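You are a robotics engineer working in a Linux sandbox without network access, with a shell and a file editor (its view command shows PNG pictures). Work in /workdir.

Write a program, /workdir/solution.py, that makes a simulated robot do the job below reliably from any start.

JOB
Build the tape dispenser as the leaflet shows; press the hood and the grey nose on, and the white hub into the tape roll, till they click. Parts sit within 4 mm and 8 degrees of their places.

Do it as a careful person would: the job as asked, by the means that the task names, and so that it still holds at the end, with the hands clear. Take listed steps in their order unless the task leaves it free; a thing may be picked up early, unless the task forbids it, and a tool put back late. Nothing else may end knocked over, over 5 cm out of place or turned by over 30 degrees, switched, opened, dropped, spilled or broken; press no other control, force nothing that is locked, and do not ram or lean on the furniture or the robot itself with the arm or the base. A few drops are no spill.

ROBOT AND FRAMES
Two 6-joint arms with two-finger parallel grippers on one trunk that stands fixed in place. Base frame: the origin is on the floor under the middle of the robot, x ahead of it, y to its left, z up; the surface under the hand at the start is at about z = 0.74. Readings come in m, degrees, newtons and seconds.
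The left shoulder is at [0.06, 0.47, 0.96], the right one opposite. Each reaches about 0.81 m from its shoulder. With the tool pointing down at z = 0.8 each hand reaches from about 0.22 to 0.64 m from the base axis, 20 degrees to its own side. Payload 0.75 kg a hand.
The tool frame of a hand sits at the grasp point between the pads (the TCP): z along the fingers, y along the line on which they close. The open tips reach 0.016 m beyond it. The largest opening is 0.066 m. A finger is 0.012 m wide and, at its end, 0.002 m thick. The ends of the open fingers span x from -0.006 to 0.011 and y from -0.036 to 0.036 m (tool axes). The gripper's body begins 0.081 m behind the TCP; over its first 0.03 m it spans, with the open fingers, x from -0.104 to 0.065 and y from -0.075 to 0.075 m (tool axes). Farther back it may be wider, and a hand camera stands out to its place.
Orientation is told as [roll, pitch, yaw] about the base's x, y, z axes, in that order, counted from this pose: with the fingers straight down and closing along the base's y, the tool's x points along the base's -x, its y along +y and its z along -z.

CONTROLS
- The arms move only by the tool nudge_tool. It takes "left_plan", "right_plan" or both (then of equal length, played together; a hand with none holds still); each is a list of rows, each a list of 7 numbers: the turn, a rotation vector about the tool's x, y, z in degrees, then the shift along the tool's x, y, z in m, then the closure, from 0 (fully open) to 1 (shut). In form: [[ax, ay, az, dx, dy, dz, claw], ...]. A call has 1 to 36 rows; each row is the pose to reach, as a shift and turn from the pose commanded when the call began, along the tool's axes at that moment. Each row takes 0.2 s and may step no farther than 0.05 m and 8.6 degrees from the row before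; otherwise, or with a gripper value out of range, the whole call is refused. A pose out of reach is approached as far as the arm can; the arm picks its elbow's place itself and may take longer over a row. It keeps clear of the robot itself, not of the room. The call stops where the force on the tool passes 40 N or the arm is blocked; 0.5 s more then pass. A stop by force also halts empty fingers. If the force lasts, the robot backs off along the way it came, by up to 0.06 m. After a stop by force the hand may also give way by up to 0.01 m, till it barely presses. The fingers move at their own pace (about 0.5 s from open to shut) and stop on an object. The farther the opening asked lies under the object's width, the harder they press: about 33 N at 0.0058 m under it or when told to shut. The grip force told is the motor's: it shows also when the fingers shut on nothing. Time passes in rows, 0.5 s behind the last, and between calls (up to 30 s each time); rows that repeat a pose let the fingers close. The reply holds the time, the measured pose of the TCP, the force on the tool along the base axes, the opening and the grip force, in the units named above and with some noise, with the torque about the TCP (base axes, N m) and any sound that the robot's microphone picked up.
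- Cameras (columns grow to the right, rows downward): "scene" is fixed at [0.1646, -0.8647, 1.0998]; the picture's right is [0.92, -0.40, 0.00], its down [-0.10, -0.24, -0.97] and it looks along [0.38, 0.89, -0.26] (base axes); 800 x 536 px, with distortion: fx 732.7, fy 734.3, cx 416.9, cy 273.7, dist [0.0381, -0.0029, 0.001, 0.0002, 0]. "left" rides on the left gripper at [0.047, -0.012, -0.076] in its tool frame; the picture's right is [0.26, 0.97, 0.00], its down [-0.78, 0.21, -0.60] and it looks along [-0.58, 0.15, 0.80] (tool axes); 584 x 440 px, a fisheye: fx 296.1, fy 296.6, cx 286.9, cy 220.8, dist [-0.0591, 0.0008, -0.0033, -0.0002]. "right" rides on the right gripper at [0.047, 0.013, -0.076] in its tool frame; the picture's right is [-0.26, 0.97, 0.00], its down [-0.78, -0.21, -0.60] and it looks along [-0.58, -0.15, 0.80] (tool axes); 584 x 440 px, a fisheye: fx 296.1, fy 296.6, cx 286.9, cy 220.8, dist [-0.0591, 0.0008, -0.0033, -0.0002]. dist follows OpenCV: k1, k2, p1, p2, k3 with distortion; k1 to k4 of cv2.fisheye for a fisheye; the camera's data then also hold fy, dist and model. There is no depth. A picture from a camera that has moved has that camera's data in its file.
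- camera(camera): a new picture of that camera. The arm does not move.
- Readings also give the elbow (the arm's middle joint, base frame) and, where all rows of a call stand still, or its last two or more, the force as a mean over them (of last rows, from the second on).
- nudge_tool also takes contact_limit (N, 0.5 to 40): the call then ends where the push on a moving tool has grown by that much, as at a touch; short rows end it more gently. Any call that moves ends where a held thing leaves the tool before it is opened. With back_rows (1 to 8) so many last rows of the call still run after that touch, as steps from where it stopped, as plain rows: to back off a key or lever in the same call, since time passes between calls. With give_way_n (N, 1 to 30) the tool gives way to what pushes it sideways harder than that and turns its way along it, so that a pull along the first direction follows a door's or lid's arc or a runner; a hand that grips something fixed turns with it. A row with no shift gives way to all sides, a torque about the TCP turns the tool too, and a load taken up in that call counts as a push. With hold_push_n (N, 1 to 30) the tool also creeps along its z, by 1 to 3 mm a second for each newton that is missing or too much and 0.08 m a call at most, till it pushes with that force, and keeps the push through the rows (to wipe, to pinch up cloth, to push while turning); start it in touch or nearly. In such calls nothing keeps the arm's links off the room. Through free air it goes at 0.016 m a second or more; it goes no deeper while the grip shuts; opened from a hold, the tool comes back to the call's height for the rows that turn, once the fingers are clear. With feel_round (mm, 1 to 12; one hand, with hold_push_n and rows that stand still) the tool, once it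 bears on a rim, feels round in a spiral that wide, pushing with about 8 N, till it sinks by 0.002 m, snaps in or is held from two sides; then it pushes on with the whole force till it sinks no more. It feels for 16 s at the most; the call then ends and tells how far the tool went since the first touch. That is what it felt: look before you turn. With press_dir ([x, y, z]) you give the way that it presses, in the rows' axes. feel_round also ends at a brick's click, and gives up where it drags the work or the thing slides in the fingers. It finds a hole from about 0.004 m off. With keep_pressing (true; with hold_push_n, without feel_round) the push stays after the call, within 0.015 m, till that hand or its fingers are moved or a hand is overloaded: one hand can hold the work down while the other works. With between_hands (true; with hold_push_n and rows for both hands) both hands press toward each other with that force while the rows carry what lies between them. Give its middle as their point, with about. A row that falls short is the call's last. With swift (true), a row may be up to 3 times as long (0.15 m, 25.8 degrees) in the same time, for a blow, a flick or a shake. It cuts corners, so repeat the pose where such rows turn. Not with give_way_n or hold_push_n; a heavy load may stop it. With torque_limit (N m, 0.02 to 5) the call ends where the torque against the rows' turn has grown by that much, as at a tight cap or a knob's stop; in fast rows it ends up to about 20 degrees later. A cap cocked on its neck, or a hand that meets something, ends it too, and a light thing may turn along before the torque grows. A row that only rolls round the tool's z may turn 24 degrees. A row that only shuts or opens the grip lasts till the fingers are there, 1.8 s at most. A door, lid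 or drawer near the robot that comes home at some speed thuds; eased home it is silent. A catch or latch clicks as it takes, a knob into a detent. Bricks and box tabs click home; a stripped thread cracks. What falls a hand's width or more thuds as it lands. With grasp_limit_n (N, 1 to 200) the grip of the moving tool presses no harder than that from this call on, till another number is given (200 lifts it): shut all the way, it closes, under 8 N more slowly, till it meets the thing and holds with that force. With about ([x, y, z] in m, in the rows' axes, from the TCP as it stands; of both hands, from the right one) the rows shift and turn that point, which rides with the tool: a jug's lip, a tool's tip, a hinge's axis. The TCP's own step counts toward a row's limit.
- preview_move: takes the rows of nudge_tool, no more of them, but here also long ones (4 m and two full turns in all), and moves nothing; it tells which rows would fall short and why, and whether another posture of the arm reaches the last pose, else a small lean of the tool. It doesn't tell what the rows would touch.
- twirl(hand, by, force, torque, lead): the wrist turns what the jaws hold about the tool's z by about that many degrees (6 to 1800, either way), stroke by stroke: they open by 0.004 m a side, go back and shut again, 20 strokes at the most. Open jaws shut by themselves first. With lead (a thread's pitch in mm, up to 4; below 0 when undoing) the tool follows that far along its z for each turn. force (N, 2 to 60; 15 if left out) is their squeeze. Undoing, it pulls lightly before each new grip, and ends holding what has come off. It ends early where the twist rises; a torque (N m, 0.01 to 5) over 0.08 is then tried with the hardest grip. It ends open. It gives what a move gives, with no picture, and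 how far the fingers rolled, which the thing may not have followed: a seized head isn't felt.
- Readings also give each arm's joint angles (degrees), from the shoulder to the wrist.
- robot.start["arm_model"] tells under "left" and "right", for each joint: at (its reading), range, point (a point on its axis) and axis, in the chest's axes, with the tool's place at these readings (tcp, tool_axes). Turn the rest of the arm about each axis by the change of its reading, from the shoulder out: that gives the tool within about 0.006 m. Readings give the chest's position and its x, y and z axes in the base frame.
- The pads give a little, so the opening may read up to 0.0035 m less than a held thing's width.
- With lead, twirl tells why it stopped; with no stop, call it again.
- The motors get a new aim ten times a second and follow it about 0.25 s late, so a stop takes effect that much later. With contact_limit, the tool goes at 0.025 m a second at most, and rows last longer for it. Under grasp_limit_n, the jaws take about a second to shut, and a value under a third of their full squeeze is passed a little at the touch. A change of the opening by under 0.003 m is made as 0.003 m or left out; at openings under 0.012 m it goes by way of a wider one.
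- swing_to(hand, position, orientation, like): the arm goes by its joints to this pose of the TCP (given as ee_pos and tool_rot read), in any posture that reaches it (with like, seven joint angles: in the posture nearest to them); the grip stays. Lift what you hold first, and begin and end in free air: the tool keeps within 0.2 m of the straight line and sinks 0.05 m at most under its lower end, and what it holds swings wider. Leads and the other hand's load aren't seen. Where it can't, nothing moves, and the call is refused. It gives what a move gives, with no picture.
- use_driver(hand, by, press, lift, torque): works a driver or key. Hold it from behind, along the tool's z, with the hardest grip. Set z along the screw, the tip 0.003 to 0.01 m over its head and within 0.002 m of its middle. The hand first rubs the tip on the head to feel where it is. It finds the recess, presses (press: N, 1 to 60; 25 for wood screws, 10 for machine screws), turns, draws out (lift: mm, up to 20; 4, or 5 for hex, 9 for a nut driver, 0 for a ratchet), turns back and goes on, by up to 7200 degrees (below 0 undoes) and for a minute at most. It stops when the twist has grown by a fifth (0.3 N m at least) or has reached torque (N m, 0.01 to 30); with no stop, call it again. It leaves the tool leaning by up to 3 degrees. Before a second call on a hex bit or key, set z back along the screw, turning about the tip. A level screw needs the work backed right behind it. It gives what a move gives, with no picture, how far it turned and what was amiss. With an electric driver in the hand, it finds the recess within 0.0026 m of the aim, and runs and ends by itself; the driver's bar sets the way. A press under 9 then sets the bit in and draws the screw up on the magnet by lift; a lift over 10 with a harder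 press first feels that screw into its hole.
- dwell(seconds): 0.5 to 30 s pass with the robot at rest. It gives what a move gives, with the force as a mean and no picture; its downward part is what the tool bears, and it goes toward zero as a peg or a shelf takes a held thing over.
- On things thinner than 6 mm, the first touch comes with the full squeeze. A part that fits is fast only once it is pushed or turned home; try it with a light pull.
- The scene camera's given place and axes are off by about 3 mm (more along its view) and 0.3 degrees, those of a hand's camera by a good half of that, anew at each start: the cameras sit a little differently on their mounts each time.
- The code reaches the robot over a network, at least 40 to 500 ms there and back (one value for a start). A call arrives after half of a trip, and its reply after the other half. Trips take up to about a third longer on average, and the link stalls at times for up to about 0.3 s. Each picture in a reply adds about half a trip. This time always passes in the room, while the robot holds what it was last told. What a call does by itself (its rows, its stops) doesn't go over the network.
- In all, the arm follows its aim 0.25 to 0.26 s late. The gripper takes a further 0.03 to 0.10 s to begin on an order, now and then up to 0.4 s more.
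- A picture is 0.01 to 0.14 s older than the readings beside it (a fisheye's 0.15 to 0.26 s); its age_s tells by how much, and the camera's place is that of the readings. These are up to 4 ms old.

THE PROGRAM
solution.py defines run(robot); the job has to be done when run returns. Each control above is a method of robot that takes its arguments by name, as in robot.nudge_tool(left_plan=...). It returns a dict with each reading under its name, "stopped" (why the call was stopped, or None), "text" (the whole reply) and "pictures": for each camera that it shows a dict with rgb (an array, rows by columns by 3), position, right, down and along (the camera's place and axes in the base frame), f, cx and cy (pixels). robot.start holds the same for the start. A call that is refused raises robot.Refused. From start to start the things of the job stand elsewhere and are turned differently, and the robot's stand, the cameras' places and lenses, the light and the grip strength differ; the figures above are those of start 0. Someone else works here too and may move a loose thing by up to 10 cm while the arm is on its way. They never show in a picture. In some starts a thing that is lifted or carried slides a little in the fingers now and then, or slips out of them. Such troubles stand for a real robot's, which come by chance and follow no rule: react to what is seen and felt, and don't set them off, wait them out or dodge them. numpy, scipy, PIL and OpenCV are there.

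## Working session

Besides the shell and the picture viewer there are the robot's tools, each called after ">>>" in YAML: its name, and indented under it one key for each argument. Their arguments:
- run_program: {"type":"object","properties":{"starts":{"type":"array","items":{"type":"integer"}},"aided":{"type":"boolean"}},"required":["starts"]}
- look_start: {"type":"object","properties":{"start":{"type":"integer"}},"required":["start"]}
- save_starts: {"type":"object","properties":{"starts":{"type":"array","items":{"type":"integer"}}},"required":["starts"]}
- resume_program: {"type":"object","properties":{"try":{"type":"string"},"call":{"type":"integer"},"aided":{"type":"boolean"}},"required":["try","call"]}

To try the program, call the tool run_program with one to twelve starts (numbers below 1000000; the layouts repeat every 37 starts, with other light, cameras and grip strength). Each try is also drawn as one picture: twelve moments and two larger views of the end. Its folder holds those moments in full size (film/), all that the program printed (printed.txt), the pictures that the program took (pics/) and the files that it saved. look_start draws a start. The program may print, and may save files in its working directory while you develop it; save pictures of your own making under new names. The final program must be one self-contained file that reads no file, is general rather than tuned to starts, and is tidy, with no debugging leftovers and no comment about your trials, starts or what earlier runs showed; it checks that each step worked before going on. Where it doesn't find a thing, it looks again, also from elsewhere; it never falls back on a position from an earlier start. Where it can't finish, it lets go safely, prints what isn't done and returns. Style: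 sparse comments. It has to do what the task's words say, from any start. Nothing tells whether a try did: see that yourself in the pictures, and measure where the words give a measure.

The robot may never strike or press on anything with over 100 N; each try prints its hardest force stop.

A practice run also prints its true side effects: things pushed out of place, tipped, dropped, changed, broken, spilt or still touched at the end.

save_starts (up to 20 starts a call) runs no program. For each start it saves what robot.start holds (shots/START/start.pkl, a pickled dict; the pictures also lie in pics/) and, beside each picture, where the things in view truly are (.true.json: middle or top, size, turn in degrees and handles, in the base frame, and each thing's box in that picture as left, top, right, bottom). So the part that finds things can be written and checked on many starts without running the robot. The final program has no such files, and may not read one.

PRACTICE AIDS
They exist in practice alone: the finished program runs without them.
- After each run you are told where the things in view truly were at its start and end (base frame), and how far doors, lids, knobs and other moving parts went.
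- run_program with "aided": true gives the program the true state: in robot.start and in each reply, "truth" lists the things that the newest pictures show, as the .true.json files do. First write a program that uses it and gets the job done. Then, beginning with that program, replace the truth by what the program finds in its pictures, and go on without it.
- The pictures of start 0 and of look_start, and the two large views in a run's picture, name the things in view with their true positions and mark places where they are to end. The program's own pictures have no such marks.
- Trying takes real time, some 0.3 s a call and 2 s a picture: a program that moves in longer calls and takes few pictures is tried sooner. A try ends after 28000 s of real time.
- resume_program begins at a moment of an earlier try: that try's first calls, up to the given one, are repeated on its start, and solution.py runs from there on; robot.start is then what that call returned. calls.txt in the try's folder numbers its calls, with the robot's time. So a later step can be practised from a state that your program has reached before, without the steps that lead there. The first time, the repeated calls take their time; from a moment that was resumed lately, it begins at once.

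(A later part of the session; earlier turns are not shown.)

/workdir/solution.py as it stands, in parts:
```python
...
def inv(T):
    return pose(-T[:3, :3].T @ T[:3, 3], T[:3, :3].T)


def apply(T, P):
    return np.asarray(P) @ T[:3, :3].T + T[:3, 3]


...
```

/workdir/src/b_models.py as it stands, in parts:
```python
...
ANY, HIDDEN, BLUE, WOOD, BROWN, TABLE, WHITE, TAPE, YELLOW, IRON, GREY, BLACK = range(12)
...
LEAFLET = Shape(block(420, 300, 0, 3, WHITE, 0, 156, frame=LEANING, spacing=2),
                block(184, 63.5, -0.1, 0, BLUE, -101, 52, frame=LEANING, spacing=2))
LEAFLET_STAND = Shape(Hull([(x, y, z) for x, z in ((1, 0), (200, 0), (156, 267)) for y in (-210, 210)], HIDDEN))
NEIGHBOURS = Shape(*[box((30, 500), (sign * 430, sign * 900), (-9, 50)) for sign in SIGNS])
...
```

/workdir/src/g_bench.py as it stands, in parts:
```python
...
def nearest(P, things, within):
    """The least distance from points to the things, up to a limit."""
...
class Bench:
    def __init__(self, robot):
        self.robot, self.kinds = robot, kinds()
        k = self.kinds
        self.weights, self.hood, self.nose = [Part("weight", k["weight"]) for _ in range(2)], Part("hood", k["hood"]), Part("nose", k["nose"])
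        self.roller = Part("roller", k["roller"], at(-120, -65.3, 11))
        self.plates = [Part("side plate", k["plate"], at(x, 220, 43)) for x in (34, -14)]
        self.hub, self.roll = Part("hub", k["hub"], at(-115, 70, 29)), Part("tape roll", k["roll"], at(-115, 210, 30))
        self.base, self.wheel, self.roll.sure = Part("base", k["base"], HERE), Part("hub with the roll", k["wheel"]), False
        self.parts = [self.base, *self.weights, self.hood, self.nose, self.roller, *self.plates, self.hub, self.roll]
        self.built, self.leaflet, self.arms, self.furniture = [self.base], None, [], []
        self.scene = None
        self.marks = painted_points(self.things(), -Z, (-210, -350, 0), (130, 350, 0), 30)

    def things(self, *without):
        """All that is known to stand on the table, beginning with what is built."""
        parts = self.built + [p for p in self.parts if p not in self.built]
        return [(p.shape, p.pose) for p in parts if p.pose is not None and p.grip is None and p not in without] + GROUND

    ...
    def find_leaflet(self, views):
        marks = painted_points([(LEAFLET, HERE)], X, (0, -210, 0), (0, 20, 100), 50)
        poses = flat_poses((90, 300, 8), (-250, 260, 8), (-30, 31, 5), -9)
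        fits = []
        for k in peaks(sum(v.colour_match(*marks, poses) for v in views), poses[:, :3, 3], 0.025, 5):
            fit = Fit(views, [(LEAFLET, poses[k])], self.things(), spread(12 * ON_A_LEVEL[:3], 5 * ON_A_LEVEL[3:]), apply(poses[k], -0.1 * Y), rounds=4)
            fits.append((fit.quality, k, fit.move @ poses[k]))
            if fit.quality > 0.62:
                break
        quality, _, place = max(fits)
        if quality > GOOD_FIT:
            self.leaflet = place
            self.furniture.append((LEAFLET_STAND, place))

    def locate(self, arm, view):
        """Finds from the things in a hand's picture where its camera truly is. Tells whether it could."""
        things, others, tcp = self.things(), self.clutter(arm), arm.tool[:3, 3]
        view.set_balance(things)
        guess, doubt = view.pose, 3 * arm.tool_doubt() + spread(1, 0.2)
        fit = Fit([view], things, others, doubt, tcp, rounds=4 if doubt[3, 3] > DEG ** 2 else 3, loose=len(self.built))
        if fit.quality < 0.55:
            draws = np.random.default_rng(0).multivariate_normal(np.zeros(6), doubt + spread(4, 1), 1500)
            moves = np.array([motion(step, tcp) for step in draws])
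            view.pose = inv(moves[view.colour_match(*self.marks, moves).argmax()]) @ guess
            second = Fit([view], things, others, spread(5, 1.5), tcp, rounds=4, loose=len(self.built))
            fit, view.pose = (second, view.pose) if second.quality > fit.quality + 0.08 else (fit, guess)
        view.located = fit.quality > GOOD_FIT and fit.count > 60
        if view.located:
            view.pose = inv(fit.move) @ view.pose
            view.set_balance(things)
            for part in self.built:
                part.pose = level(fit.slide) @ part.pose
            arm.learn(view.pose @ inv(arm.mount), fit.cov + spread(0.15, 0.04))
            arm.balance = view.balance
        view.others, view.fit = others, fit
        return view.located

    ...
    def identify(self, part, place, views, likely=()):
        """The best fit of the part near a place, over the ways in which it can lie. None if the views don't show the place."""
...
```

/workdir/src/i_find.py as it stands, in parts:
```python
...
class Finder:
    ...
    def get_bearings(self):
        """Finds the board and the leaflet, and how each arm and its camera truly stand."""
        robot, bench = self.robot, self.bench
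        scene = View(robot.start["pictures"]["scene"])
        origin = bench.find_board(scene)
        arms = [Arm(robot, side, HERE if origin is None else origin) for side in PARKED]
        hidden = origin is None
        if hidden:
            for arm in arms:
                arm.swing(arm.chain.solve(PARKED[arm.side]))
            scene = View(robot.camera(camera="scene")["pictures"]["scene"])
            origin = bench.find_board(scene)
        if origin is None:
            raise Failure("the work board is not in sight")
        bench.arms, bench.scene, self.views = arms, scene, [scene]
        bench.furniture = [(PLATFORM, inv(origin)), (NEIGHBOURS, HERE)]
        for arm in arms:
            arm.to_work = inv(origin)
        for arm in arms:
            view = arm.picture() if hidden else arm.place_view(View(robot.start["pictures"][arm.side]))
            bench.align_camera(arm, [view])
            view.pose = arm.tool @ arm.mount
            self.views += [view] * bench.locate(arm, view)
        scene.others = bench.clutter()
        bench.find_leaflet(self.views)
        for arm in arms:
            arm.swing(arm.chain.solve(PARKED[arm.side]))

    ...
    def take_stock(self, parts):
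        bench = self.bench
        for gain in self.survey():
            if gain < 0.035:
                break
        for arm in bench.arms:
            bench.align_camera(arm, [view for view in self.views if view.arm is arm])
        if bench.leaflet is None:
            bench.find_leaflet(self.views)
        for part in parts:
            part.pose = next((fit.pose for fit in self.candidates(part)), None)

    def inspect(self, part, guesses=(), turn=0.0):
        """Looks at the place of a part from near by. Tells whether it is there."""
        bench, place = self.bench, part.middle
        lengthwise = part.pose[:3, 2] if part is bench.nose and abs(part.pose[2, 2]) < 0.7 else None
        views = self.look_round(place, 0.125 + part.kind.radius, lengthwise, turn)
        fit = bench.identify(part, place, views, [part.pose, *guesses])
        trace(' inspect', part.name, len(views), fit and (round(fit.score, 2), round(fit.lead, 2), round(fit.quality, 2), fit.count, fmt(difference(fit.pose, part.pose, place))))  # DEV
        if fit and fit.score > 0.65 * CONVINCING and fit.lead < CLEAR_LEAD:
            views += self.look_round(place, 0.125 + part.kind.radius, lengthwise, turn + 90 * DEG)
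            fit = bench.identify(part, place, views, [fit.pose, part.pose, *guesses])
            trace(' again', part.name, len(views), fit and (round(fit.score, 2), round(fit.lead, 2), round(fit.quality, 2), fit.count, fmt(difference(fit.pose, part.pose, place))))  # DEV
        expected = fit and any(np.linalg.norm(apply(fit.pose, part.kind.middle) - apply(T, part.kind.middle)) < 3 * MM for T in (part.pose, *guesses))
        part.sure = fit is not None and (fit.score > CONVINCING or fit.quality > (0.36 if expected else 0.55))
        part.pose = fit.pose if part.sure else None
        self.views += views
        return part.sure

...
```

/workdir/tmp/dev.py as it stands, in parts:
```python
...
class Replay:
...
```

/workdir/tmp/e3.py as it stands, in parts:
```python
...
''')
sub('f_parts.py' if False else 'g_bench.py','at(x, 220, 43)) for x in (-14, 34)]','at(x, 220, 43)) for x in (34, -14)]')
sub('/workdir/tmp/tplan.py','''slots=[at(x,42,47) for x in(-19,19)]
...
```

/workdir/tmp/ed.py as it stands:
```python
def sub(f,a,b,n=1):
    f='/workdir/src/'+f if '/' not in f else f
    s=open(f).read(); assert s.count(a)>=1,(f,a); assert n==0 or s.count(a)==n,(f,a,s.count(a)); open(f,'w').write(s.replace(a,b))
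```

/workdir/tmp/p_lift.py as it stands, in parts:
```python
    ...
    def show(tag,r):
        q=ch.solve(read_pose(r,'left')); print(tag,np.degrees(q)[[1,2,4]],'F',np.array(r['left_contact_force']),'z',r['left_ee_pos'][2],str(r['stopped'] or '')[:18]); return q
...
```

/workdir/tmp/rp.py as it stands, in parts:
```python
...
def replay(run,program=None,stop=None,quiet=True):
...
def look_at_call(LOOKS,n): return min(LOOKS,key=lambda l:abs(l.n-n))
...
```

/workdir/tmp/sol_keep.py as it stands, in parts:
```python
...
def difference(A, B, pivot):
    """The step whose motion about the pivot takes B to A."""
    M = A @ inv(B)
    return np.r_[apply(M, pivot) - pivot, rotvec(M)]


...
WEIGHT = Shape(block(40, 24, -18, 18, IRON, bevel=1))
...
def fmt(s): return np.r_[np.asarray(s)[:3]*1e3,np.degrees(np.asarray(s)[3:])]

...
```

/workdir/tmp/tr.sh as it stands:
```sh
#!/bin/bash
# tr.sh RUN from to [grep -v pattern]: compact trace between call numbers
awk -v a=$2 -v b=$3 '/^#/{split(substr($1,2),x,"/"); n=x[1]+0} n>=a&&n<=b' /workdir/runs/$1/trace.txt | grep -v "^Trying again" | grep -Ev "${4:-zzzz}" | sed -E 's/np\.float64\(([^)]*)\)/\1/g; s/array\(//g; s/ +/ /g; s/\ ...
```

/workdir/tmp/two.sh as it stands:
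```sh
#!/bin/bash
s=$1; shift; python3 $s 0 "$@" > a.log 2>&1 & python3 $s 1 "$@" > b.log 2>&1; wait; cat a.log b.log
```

View /workdir/tmp/o.png

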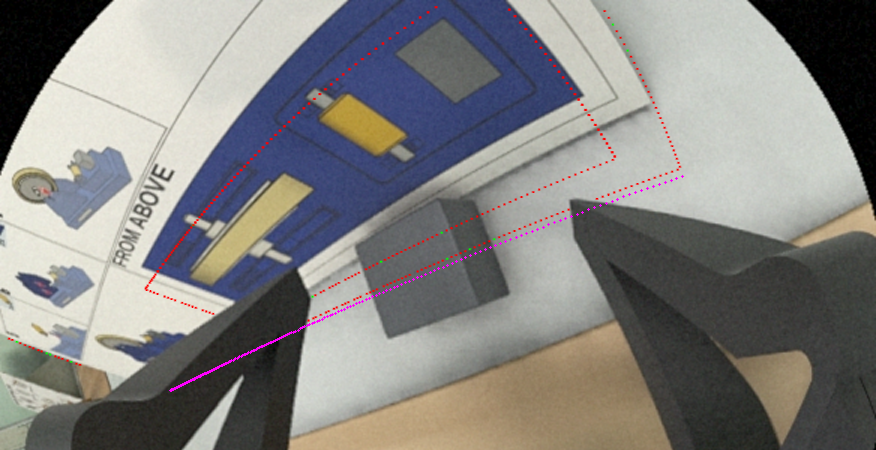

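```bash
cd /workdir/tmp && cat > e1.py <<'EOF'
from ed import sub
sub('g_bench.py','''            self.leaflet = place
            self.furniture.append((LEAFLET_STAND, place))
''','''            self.furniture = [thing for thing in self.furniture if thing[0] is not LEAFLET_STAND] + [(LEAFLET_STAND, place)]
''')
sub('g_bench.py','''        self.built, self.leaflet, self.arms, self.furniture = [self.base], None, [], []
        self.scene = None
''','''        self.built, self.arms, self.furniture, self.scene = [self.base], [], [], None
''')
sub('i_find.py','''        if bench.leaflet is None:
            bench.find_leaflet(self.views)
''','''        bench.find_leaflet(self.views)
''')
sub('b_models.py','''for y in (-210, 210)], HIDDEN))''','''for y in (-210, 210)], ANY))''')
EOF
python3 e1.py; cat > tleaf.py <<'EOF'
from dev import *
from lib0 import things
import io,contextlib,re
class Done(BaseException): pass
runs=sorted(glob.glob('/workdir/runs/02[01]*'))[int(sys.argv[1])::2]
for d in runs:
    R=Replay(d.split('/')[-1]); G={'__name__':'x'}; exec(compile(open(d+'/solution.py').read(),'sol','exec'),G); G['Recorder'].save=lambda s,**k:None
    def cand(self,part): G['F']=self; raise Done
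    G['Finder'].candidates=cand
    try:
        with contextlib.redirect_stdout(io.StringIO()): G['run'](R)
    except Done: pass
    F=G['F']; ob=F.bench; W=inv(ob.arms[0].to_work); b=Bench(None); t=time.time()
    V=[]
    for v in F.views: w=copy.copy(v); w.__class__=View; V.append(w)
    b.find_leaflet(V); t=time.time()-t; mid=LEAFLET.solids[0].points.mean(0)
    f=lambda T:(apply(W@T,mid)[:2]*1e3).round().tolist()+[round(np.degrees(np.arctan2(T[1,0],T[0,0])),1)]
    n=int(d.split('start')[1])%37; tr=[x for x in things(n) if 'leaflet' in x['name']]
    print(d[-8:],ob.leaflet is not None and f(ob.leaflet),b.furniture and f(b.furniture[-1][1]),tr and (tr[0]['centre'][:2],tr[0]['yaw']+90),'%.0fs'%t,flush=True)
EOF
./two.sh tleaf.py
```

```text
start186 [769.0, 128.0, np.float64(13.5)] [769.0, 128.0, np.float64(13.4)] [] 3s
start194 [816.0, 67.0, np.float64(-2.3)] [816.0, 67.0, np.float64(-2.4)] [] 3s
start205 [803.0, -55.0, np.float64(2.0)] [803.0, -55.0, np.float64(2.1)] [] 3s
start210 [748.0, -8.0, np.float64(2.3)] [748.0, -8.0, np.float64(2.3)] [] 3s
start217 [752.0, 62.0, np.float64(8.6)] [751.0, 62.0, np.float64(8.7)] [] 3s
start219 [763.0, -109.0, np.float64(3.6)] [762.0, -109.0, np.float64(3.7)] [] 2s
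1_start1 [755.0, 138.0, np.float64(13.5)] [755.0, 138.0, np.float64(13.5)] [] 2s
_start12 [716.0, -23.0, np.float64(12.0)] [716.0, -23.0, np.float64(12.0)] ([0.736, -0.024], 12.0) 3s
_start16 [821.0, -43.0, np.float64(-6.1)] [821.0, -44.0, np.float64(-5.9)] [] 3s
1_start3 [760.0, 115.0, np.float64(-2.5)] [760.0, 115.0, np.float64(-2.4)] ([0.779, 0.117], -2.0) 3s
1_start7 [781.0, -4.0, np.float64(19.0)] [780.0, -4.0, np.float64(19.1)] [] 3s
start187 [790.0, -124.0, np.float64(-10.7)] [789.0, -124.0, np.float64(-10.8)] [] 3s
start203 [771.0, 49.0, np.float64(0.8)] [771.0, 50.0, np.float64(0.9)] [] 2s
start209 [789.0, 63.0, np.float64(-3.2)] [788.0, 63.0, np.float64(-3.3)] [] 3s
start214 [802.0, 115.0, np.float64(12.2)] [] [] 3s
start218 [759.0, 113.0, np.float64(3.6)] [759.0, 113.0, np.float64(3.6)] ([0.771, 0.11], 4.0) 3s
start220 [737.0, -83.0, np.float64(-1.3)] [737.0, -83.0, np.float64(-1.3)] [] 2s
_start11 [733.0, 77.0, np.float64(-6.2)] [733.0, 77.0, np.float64(-6.2)] ([0.751, 0.078], -6.0) 3s
_start13 [735.0, -78.0, np.float64(-1.8)] [735.0, -78.0, np.float64(-1.7)] [] 3s
1_start2 [792.0, -130.0, np.float64(-10.9)] [792.0, -131.0, np.float64(-10.7)] [] 3s
1_start5 [729.0, 61.0, np.float64(-2.5)] [729.0, 61.0, np.float64(-2.5)] [] 3s
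1_start8 [769.0, 41.0, np.float64(-11.2)] [768.0, 41.0, np.float64(-11.0)] [] 3s
```

```bash
cd /workdir/tmp && cat > e1.py <<'EOF'
from ed import sub
sub('g_bench.py','''            fits.append((fit.quality, k, fit.move @ poses[k]))
            if fit.quality > 0.62:
                break
''','''            fits.append((fit.quality * (fit.count > 80), k, fit.move @ poses[k]))
            if fits[-1][0] > 0.62:
                break
''')
sub('g_bench.py','''    def locate(self, arm, view):''','''    def leaflet_gap(self, place):
        """How far a place is from the leaflet; nothing, while that is not found."""
        return sum(nearest(place[None], [thing], 0.1) for thing in self.furniture if thing[0] is LEAFLET_STAND)

    def locate(self, arm, view):''')
sub('i_find.py','''        bench.find_leaflet(self.views)
        for part in parts:''','''        if not bench.leaflet_gap(np.zeros(3)):
            bench.find_leaflet(self.views)
        for part in parts:''')
sub('i_find.py','''        fit = bench.identify(part, place, views, [part.pose, *guesses])
''','''        if views and bench.leaflet_gap(place) < part.kind.radius:
            bench.find_leaflet(views)
        fit = bench.identify(part, place, views, [part.pose, *guesses])
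''')
EOF
python3 e1.py; cat > d11.py <<'EOF'
from rp import *
G,L=replay('021_start11',stop=49); ob=G['bench']; b=Bench(None); b.furniture=[(LEAFLET_STAND,ob.leaflet)]
V=[]
for n in (46,48):
    w=copy.copy(look_at_call(L,n).view); w.__class__=View; w.others=list(b.furniture); V.append(w)
place=np.array([0.141,-0.06,0.003]); print(b.leaflet_gap(place),b.leaflet_gap(np.zeros(3))); b.find_leaflet(V); T=b.furniture[-1][1]; print(b.leaflet_gap(place),fmt(difference(T,ob.leaflet,T[:3,3])))
f=b.identify(b.weights[0],place,V); print(f.score,f.quality,f.count)
cv2.imwrite('o.png',show(V[0],[(LEAFLET,T),(WEIGHT,f.pose)],[],scale=1.2)[:330])
EOF
python3 d11.py; cd ..;  tmp/tr.sh 021_start12 196 300 "confirm|at grasp|survey" | head -50
```

```text
0.005494304815959284 0.1
0.020708902372804833 [11.66 -1.12 -0.52 -0.08 -0.16  2.71]
1.5082673421492165 0.8776525344803525 331
#197 grip 0.7 183 [-0.07 -0.06 -0. 0.05 0.09 -0.01] loc 0.67 gap 0.0244
#202 nose route 4.2 0 [('right', 25, False, 'seat', 50)]
#210 grip 0.7 137 [ 0.11 -0.21 0.34 -0.79 0.29 0.13] loc 0.55 gap 0.0244
#211 INJECTED nose [-148. -1. 18.]
#212 TROUBLE the right arm was stopped on its way
#215 grip 0.82 105 SLID [ 3.33 0.26 12.08 -0.22 0.51 1.27] loc 0.56 gap 0.0241
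#215 nose route 1.2 1 [('right', 25, False, 'seat', 49)]
#220 grip 0.86 98 SLID [ 0.59 0.07 -1.14 0.84 -0.08 1.34] loc 0.63 gap 0.0241
#222 grip 0.76 100 [ 0.02 -0.04 0.06 0.04 0.02 -0.03] loc 0.59 gap 0.0241
#222 hover [-0.99 0.69 13.1 -0.03 -0.04 0.1 ] foot [1. 0.7] servo [-0.25 0.31 -1.45]
#224 grip 0.81 100 [ 0.03 -0.04 0.09 0.02 0.06 -0.03] loc 0.58 gap 0.0241
#224 hover [ 1.22 0.52 14.57 0.34 -0.25 0.61] foot [1.37 0.73] servo [1.05 0.05 0.28]
#226 grip 0.72 100 [-0.04 -0. 0.16 0.02 0.05 -0.02] loc 0.59 gap 0.0241
#226 hover [-2.1 -0.64 13.96 0.22 0.16 -0.46] foot [2.21 0.69] servo [-0.4 -1.07 0.31]
#228 grip 0.72 99 [-0.04 0.01 0.04 0.02 0.03 -0.02] loc 0.59 gap 0.0241
#228 hover [-1.22 0.1 14.01 -0.2 0.2 -0.11] foot [1.28 0.08] servo [-0.34 -0.14 -0.09]
#230 grip 0.82 98 [-0. -0.01 -0.03 0.02 0. -0.02] loc 0.6 gap 0.0237
#230 hover [ 1.43 0.98 14.51 0.41 -0.14 0.06] foot [1.47 1.09] servo [1.57 0.83 0.07]
#232 grip 0.81 97 [-0.01 0.03 0.05 0.03 0.01 -0.01] loc 0.59 gap 0.0237
#232 hover [-0.9 0.1 13.72 -0.14 0.05 -0.22] foot [0.94 0.12] servo [ 0.35 -0.13 -0.32]
#233 sunk [ 1.49 1.72 12.76 0.38 -0.32 -0.05] [-12.3 -7.89 9.3 ] 
#233 sunk [ 1.49 1.72 12.76 0.38 -0.32 -0.05] [-12.3 -7.89 9.3 ] 
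#234 sunk [ 2.04 2.47 12.73 0.93 -0.65 -0.17] [ 1.3 0.4 10. ] 
#234 sunk [ 2.04 2.47 12.73 0.93 -0.65 -0.17] [ 1.3 0.4 10. ] 
#235 sunk [ 0.13 6.76 -0.66 0.39 0.36 -3.14] [ 0.29 0.34 12.17] 
#236 press 3.5 [ 5.2 3.4 -1.7] [ -0.53 -89.24 71.88] 
#237 press 7.0 [0.4 0.5 0.2] [ 0.17 -91.02 69.5 ] 
#238 press 10.5 [1.1 0.3 3. ] [ 0.05 -92.09 68.52] 
#239 press 14.0 [6.3 2.6 6.4] [ 0.29 -92.4 67.75] 
#240 press 17.5 [3.1 0.5 9.7] [ -0.11 -93.77 66.12] 
#241 press 21.0 [ 4.5 1.9 10.9] [ -0.57 -97.33 60.2 ] 
#242 press 24.5 [ 4.4 -0.1 12.8] [ -0.74 -99.67 57.35] 
#243 press 28.0 [-0.8 -3. 17.2] [ -0.57 -100.5 56.58] 
#244 press 31.5 [ 5.4 1.4 20.3] [ -0.47 -100.49 56.5 ] 
#245 press 35.0 [ 3.4 -0.7 21.8] [ -0.43 -100.44 56.46] 
#246 press 38.5 [-1.6 -6.6 18.8] [ -7.3 -109.54 31.97] 
#247 press 42.0 [-0.2 -3.5 12.7] [ -7.54 -111.14 30.24] 
#248 press 45.5 [ 4.9 -1.1 18.7] [ -7.36 -111.3 29.77] 
#249 press 49.0 [ 4.1 -2.2 22.6] [ -7.23 -111.35 29.92] 
#250 press 52.5 [ 7.7 1.5 24.9] [ -7.24 -111.45 29.92] 
#251 press 56.0 [ 4.9 -0.5 20.9] [ -12.06 -118.22 14.42] 
#252 press 59.5 [ 4.5 0.2 23.6] [ -12.09 -118.31 14.42] 
#253 press 63.0 [ 6.2 2.2 24.4] [ -11.96 -118.29 14.34] 
#254 press 66.5 [10.6 5.69 29.3 ] [ -12.04 -118.36 14.28] 
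#255 press 70.0 [10.7 5.99 30.6 ] [ -12.08 -118.27 14.28] 
#256 press 73.5 [ 5.2 4.7 34.9] [ -12.12 -118.28 14.31] 
#260 TROUBLE the nose is not where it was
#267 inspect nose 2 (0.46, 0.09, 0.18, 313, [ 3.29, 4.69, 4.64, 6.26, -178.03, 3.57]))
#268 nose candidates [(1.2, 0.52, [ 0., -50., 57.])), (0.64, 0.35, [-53., 244., 20.])), (0.57, 0.35, [-69., 268., 12.]))]
#276 inspect nose 2 (1.25, 0.26, 0.6, 242, [ -0.13, -0.05, 0.03, 10.71, -178.94, 0.44]))
```

View /workdir/tmp/o.png

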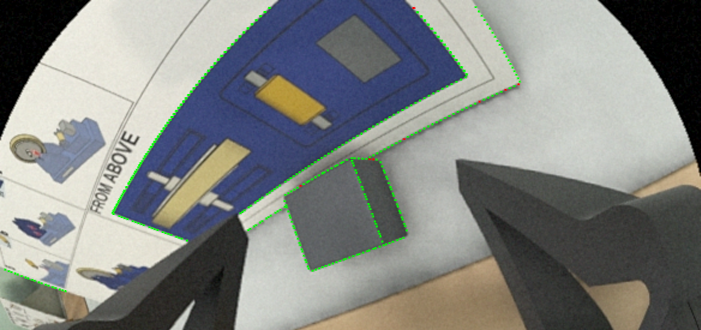

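```bash
cd /workdir && wc -l src/* && cat build.sh && cat src/e_arm.py
```

```text
   235 src/a_geom.py
    84 src/b_models.py
   328 src/c_vision.py
    70 src/d_kin.py
   294 src/e_arm.py
   175 src/f_parts.py
   309 src/g_bench.py
   321 src/h_plan.py
   142 src/i_find.py
   330 src/j_job.py
  2288 total
#!/bin/bash
# build.sh [extra dev files appended]; without extras the lines marked "# DEV" are stripped
cd /workdir
if [ $# -eq 0 ]; then cat src/*.py | grep -v '# DEV$' > solution.py; else cat src/*.py "$@" > solution.py; fi
python3 -m py_compile solution.py && wc -l solution.py
# ---------------------------------------------------------------- moving an arm

FULL_GAP = 0.066
SQUEEZE = 4.2 * MM
LONGEST_SPAN = 0.598
# How far each joint trails its aim (degrees) when it last went down or up in angle,
# by: 1, the elbow's reach, the wrist's reach, the lever of the tool about the joint. A load adds its sag per N m.
LAG = np.array([[(-0.17, 0, 0, 0), (-1.25, -3.76, -0.79, -0.33), (-0.13, 3.85, -3.85, 1.08), (-0.2, 0, 0, -2.6), (-0.22, 0, 0, -1.1), (-0.28, 0, 0, 0)],
                [(0.17, 0, 0, 0), (0.19, -2.09, 1.45, -1.39), (0.69, 1.33, -1.33, -0.74), (0.2, 0, 0, -2.6), (0.36, 0, 0, -1.1), (0.28, 0, 0, 0)]]) * DEG
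SAG = np.array([(0, -0.5, -0.1, -2, -1.7, 0), (0, -0.2, -0.1, -1.6, -1.2, 0)]) * DEG
STIFFNESS = np.array([45, 265, 227, 50, 37, 10])
FRICTION = np.array([(0.5, 5.6, 4.4, 0, 0.3, 0), (-0.5, -2.6, -3.2, 0, -0.3, 0)])
JOINTS = np.arange(6)
GOING_ALONG = np.array([0, 0.35, 0.55, 0, 0, 0]) * DEG
GENTLE_PACE = np.array([2.5, 0.7, 1.3, 6, 6, 6]) * DEG
WOBBLE = np.array([0.1, 0.12, 0.15, 0.25, 0.25, 0.3]) * DEG


class Trouble(Exception):
    """A step went wrong in a way that a new attempt may mend."""


class NoRoute(Trouble):
    """No hand can bring a part to its place."""


class Misfit(Trouble):
    """A part does not go into its seat."""


class Arm:
    """One arm. Its pictures teach it how far its joints truly stand from their readings."""

    def __init__(self, robot, side, origin):
        start = robot.start
        self.robot, self.side, self.to_work = robot, side, inv(origin)
        self.chain = Chain(start["arm_model"][side], start["chest position"])
        self.q = self.chain.solve(read_pose(start, side))
        self.way, self.bias, self.claw, self.pace = np.ones(6, int), np.zeros((2, 6)), 0.0, 1.0
        # The error: lasting and passing offsets of the joints, and a shift of the whole arm.
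        self.error = np.zeros(15)
        self.doubt = np.diag(np.r_[np.array([1, 1.2, 1.5, 3, 2.5, 3.5]) * DEG, WOBBLE, np.full(3, 6 * MM)] ** 2)
        self.take_readings(start)
        self.aim, self.adrift = self.q.copy(), False
        self.lens = View(start["pictures"][side])
        self.told_mount = self.mount = inv(read_pose(start, side)) @ self.lens.told
        self.held, self.balance, self.heard = None, WOOD_TINT, ""

    def take_readings(self, reply):
        q = self.chain.solve(read_pose(reply, self.side))
        rough = np.array(reply[self.side + "_joint angles"])[[0, 1, 3, 4, 5, 6]] * self.chain.signs * DEG
        q = q if np.abs(q - rough).max() < 2 * DEG else rough
        keep = np.exp(-np.abs(q - self.q).sum() / (80 * DEG) - 0.01)
        fade = np.r_[np.ones(6), np.full(6, keep), np.ones(3)]
        self.error *= fade
        self.doubt = self.doubt * np.outer(fade, fade) + np.diag(np.r_[np.zeros(6), (1 - keep ** 2) * WOBBLE ** 2, np.full(3, 0.15 * MM) ** 2])
        self.q, self.gap, self.squeeze = q, reply[self.side + "_finger_gap"], reply[self.side + "_finger_force"]
        self.force = self.to_work[:3, :3] @ reply.get(self.side + "_mean force", reply[self.side + "_contact_force"])

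    def tool_at(self, q):
        """Where the tool truly is, in the work frame, at these readings."""
        return self.to_work @ shifted(self.chain.tool(q + self.error[:6] + self.error[6:12]), self.error[12:])

    @property
    def tool(self):
        return self.tool_at(self.q)

    @property
    def shoulder(self):
        return apply(self.to_work, self.chain.shoulder)

    @property
    def clicked(self):
        return "snap" in self.heard or "click" in self.heard

    @property
    def has_lost(self):
        return self.gap < self.held.grasp.least - SQUEEZE or self.squeeze < 5

    @property
    def is_overtaxed(self):
        return self.pace < 0.5 and self.q[1] > 45 * DEG

    def solve(self, T):
        return self.chain.solve(pose(-self.error[12:]) @ inv(self.to_work) @ T) - self.error[:6] - self.error[6:12]

    def strain(self, T, ease=0):
        """How awkward one pose of the tool or each of many is; infinite where it can't be had."""
        q = self.solve(T)
        span = (self.chain.upper + self.chain.fore) * np.cos((q[..., 2] - self.chain.crook) / 2)
        slack, tilt = self.chain.slack(q), np.arccos(np.clip(-T[..., 2, 2], -1, 1))
        excess = np.stack([(span - 0.53) / 0.04, (0.33 - span) / 0.05, (40 * DEG - q[..., 4]) / (15 * DEG),
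                           (20 * DEG - slack) / (10 * DEG), (np.abs(q[..., 3]) - 80 * DEG) / (30 * DEG), tilt / (70 * DEG)])
        lowest = (T[..., 2, :3] @ HAND_CORNERS.T).min(-1) + T[..., 2, 3]
        able = (span < LONGEST_SPAN + 3 * MM * ease) & (span > 0.24) & (lowest > TABLE_LEVEL + 4 * MM)
        able &= (q[..., 4] > (17 - 4 * ease) * DEG) & (slack > (6 - 3 * ease) * DEG)
        return np.where(able, (np.maximum(excess, 0) ** 2).sum(0), np.inf)

    def sensitivity(self):
        J = self.chain.jacobian(self.q + self.error[:6])
        return np.kron(np.eye(2), self.to_work[:3, :3]) @ np.c_[J, J, np.eye(6, 3)]

    def tool_doubt(self):
        H = self.sensitivity()
        return H @ self.doubt @ H.T

    def learn(self, tool, cov):
        """Takes in a measured pose of the tool."""
        before, doubt = self.error, self.doubt
        for _ in range(3):
            H = self.sensitivity()
            gain = doubt @ H.T @ np.linalg.inv(H @ doubt @ H.T + cov)
            self.error = before + gain @ (difference(tool, self.tool, self.tool[:3, 3]) + H @ (self.error - before))
        self.doubt = doubt - gain @ H @ doubt

    def lag(self, q, way):
        tool, places, axes = self.chain.links(q)
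        elbow, wrist = np.hypot(*(places[2:4] - places[0]).T[:2])
        levers = (np.cross(tool[:3, 3] - places, -Z) * axes).sum(1)
        model, sag = LAG[way, JOINTS], SAG[way, JOINTS] * (self.held.kind.load if self.held else 0)
        elbow *= np.sign((places[2] - places[0]) @ about_z(q[0])[:, 0])
        return model[:, :3] @ [1, elbow, wrist] + (model[:, 3] + sag) * levers + self.bias[way, JOINTS]

    def mid_lag(self):
        """The lag at which friction holds the joints without strain."""
        return (self.lag(self.q, self.way) + self.lag(self.q, 1 - self.way)) / 2

    def order(self, control, **arguments):
        try:
            return control(**arguments)
        except self.robot.Refused as refusal:
            raise Trouble(f"a move of the {self.side} arm was refused") from refusal

    def send(self, aims, gap=None, **options):
        """Plays joint aims as rows. Tells whether all of them ran."""
        self.claw = self.claw if gap is None else float(np.clip(1 - gap / FULL_GAP, 0, 1))
        rows, last = [], self.aim
        for aim in aims:
            step = difference(self.chain.tool(aim), self.chain.tool(last), self.chain.tool(last)[:3, 3])
            parts = int(max(np.linalg.norm(step[:3]) / 0.047, np.linalg.norm(step[3:]) / (8.2 * DEG))) + 1
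            rows += [last + (aim - last) * (k + 1) / parts for k in range(parts)]
            last = aim
        while rows:
            back = inv(self.chain.tool(self.aim))
            steps = list(itertools.takewhile(lambda T: np.trace(T[:3, :3]) > -0.7, (back @ self.chain.tool(aim) for aim in rows[:36])))
            plan = [[*(rotvec(T) / DEG).tolist(), *T[:3, 3].tolist(), self.claw] for T in steps]
            reply = self.order(self.robot.nudge_tool, **{self.side + "_plan": plan}, **options)
            self.aim, rows = rows[len(plan) - 1], rows[len(plan):]
            self.take_readings(reply)
            self.heard += str(reply.get("heard", ""))
            if reply["stopped"] or any("out of reach" in key for key in reply):
                self.aim, self.adrift = self.q.copy(), True
                return False
        return True

    def lowering_joint(self, a, b):
        """Of shoulder and elbow the one that lowers the hand, if they pull so against each other that their friction would read as a blow."""
        way, still = (b > a).astype(int), np.abs(b - a)[1:3] < 0.1 * DEG
        way[1:3] = np.where(still, 1 - way[2:0:-1], way[1:3])
        lifted = self.held.kind.load if self.held and way[2] else 0
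        seeming = np.linalg.norm(np.linalg.lstsq(self.chain.jacobian(b)[:3].T, FRICTION[way, JOINTS], rcond=None)[0]) * (1 + 0.15 * lifted)
        return None if seeming < 29 or way[1] == way[2] or still.all() else 1 if way[1] else 2

    def in_turns(self, points):
        """Where need be, shoulder and elbow take turns: first the one that lifts, then the other. The idle one goes a little along."""
        for lowering, group in itertools.groupby(zip([self.q, *points], points), lambda step: self.lowering_joint(*step)):
            starts, ends = zip(*group)
            if not lowering:
                yield from ends
                continue
            a, b = starts[0], ends[-1]
            brisk = np.linalg.norm(self.chain.jacobian(b)[:3] @ (b - a)) > 0.007 * len(ends)
            stairs = np.linspace(a, b, 2 + int(abs(b[2] - a[2]) / ((8 if brisk else 2) * DEG)))
            for c, d in zip(stairs, stairs[1:]):
                top, end = self.chain.tool(np.where(JOINTS == lowering, c, d) - GOING_ALONG), self.chain.tool(d)
                top = self.chain.solve(pose(top[:3, 3] + (end - top)[:3, 2] * self.chain.hand, end[:3, :3]))
                for start, stop in ((c - GOING_ALONG / 2, top), (top + GOING_ALONG / 2, d)):
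                    ramp = np.linspace(0, np.pi, 3 + int((np.abs(stop - start) / GENTLE_PACE).max() / self.pace))
                    yield from start + (stop - start) * (1 - np.cos(ramp))[:, None] / 2

    def aims_along(self, points):
        """Aims that take the joints through the points in spite of their friction, and each joint's last run."""
        aims, aim, anchor, run = [], self.aim, self.q.copy(), np.zeros(6)
        for q in self.in_turns(points):
            onward = (q > anchor) == self.way
            moving = (np.abs(q - anchor) > 0.06 * DEG) | (onward & (run > 0))
            run = np.where(moving, run * onward + np.abs(q - anchor), run)
            self.way = np.where(moving, q > anchor, self.way).astype(int)
            aim, anchor = np.where(moving, q + self.lag(q, self.way), aim), np.where(moving, q, anchor)
            aims.append(aim)
        return aims, run

    def rows_through(self, points, speed):
        """Points a row apart along a line of joint angles, slowing down at its end."""
        points = np.array(points)
        poses = [self.chain.tool(q) for q in points]
        steps = np.array([difference(b, a, a[:3, 3]) for a, b in zip(poses, poses[1:])])
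        turned = np.maximum(np.linalg.norm(steps[:, 3:], axis=1), np.abs(np.diff(points, axis=0)).max(1))
        along = np.r_[0, np.cumsum(np.maximum(np.linalg.norm(steps[:, :3], axis=1), 0.27 * turned) + 1e-9)]
        pace = np.ones(max(1, int(np.ceil(along[-1] / (0.2 * speed)))) + 2 * (speed > 0.05))
        if speed > 0.05:
            pace[0], pace[-2:] = 0.6, (0.6, 0.25)
        marks = np.cumsum(pace) / pace.sum() * along[-1]
        return list(np.array([np.interp(marks, along, points[:, j]) for j in JOINTS]).T)

    def play(self, rows, free=True, gap=None):
        """Moves through joint angles a row apart. In free air it learns from what it falls short."""
        aims, run = self.aims_along(rows)
        if not self.send(aims, gap):
            self.pace = max(0.35, 0.6 * self.pace)
            raise Trouble(f"the {self.side} arm was stopped on its way")
        self.pace = min(1.0, 1.1 * self.pace)
        self.last_miss = difference(self.tool, self.tool_at(rows[-1]), self.tool[:3, 3])  # DEV
        MOVES.append(dict(side=self.side, goal=rows[-1], q=self.q, aim=self.aim, way=self.way, run=run, free=free, adrift=self.adrift, held=self.held and self.held.name, speed=0.025 if len(rows) > 1 and np.abs(rows[-1] - rows[-2]).max() > 0.8 * np.abs(rows[-2] - rows[-3 % len(rows)]).max() else 0.1, bias=self.bias.copy()))  # DEV
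        if free:
            miss = np.clip(rows[-1] - self.q, -1.5 * DEG, 1.5 * DEG) * (run > 0.25 * DEG)
            self.bias[self.way, JOINTS] += 0.55 * miss
            self.bias[1 - self.way, JOINTS] += 0.15 * miss

    def follow(self, points, speed=0.18, free=True, gap=None):
        self.play(self.rows_through([self.q, *points], speed * self.pace), free, gap)

    def line(self, start, end):
        """Joint angles along a straight line of the tool."""
        step = difference(end, start, start[:3, 3])
        count = int(max(np.linalg.norm(step[:3]) / 0.012, np.linalg.norm(step[3:]) / (5 * DEG))) + 1
        points = self.solve(np.array([blend(start, end, k / count) for k in range(count + 1)]))
        if not (self.chain.slack(points).min() > DEG and np.abs(np.diff(points, axis=0)).max() < 40 * DEG):
            raise Trouble(f"the {self.side} arm can't reach that far")
        return list(points[1:])

    def glide(self, T, speed=0.04, free=True):
        self.follow(self.line(self.tool, T), speed, free)

    def approach(self, T, out, distance=0.016):
        """Comes slowly to a pose, each joint from its own side, so that friction acts alike every time."""
        goal, near, far = (self.solve(shifted(T, out * d)) for d in (0, 0.4 * distance, distance))
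        if not self.chain.slack(np.array([goal, far])).min() > DEG:
            raise Trouble(f"the {self.side} arm can't reach that far")
        side = np.where(far - goal > 1.2 * WOBBLE, 1, -1)
        far, near = (goal + side * np.maximum(np.abs(q - goal), least * WOBBLE) for q, least in ((far, 3.5), (near, 0.8)))
        self.play(self.rows_through([self.q, far], 0.04) + [far] + self.rows_through([far, near, goal], 0.025))

    def press(self, limit):
        """Presses straight down, harder and harder, till something clicks. Each joint takes its share, so that nothing is pushed aside."""
        rest, force = np.where(JOINTS == 2, self.q + self.mid_lag(), self.aim), 0.0
        bend = self.chain.jacobian(self.q)[2] / -STIFFNESS
        while not self.clicked and self.force[2] < limit and force < 2.5 * limit:
            force += 3.5
            ran = self.send([rest + bend * force] * 2)
            trace('  press', force, self.force, (self.tool[:3, 3] * 1e3), self.heard)  # DEV
            if not ran:
                return
        self.send([(self.aim + rest) / 2, rest])

    def feel_round(self, force, width):
        down = -self.tool[2, :3]
        if self.send([self.aim] * 3, hold_push_n=force, press_dir=down.tolist(), feel_round=width):
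            self.aim, self.adrift = self.q + self.lag(self.q, self.way), True

    def swing(self, q):
        """Goes through free air by the robot's own joint move, which also makes the aim known again."""
        T = self.chain.tool(q)
        angles = Rotation.from_matrix(T[:3, :3] @ DOWN).as_euler("xyz", degrees=True)
        like = np.insert(q * self.chain.signs / DEG, 2, 0)
        reply = self.order(self.robot.swing_to, hand=self.side, position=T[:3, 3].tolist(), orientation=angles.tolist(), like=like.tolist())
        self.way, self.q = np.where(np.abs(q - self.aim) > DEG, q > self.q, self.way).astype(int), q
        self.take_readings(reply)
        self.aim, self.adrift = q, bool(reply["stopped"])

    def anchor(self):
        """Makes the aim known again after a stop."""
        if self.adrift:
            with contextlib.suppress(Trouble):
                self.swing(self.q + self.mid_lag())

    def set_gap(self, gap, **options):
        self.send([self.aim] * 3, gap, **options)

    def picture(self):
        view = View(self.robot.camera(camera=self.side)["pictures"][self.side])
        return self.place_view(view)

    def place_view(self, view):
        """Gives a picture of the hand's camera its place in the work frame."""
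        q = self.chain.solve(view.told @ inv(self.told_mount))
        self.q = q if np.abs(q - self.q).max() < 5 * DEG else self.q
        view.pose, view.balance, view.arm = self.tool @ self.mount, self.balance, self
        view.hiding = fingers(self.gap, inv(self.mount))
        if self.held:
            view.hiding.append((self.held.shape, inv(self.mount) @ self.held.grip))
        return view
```

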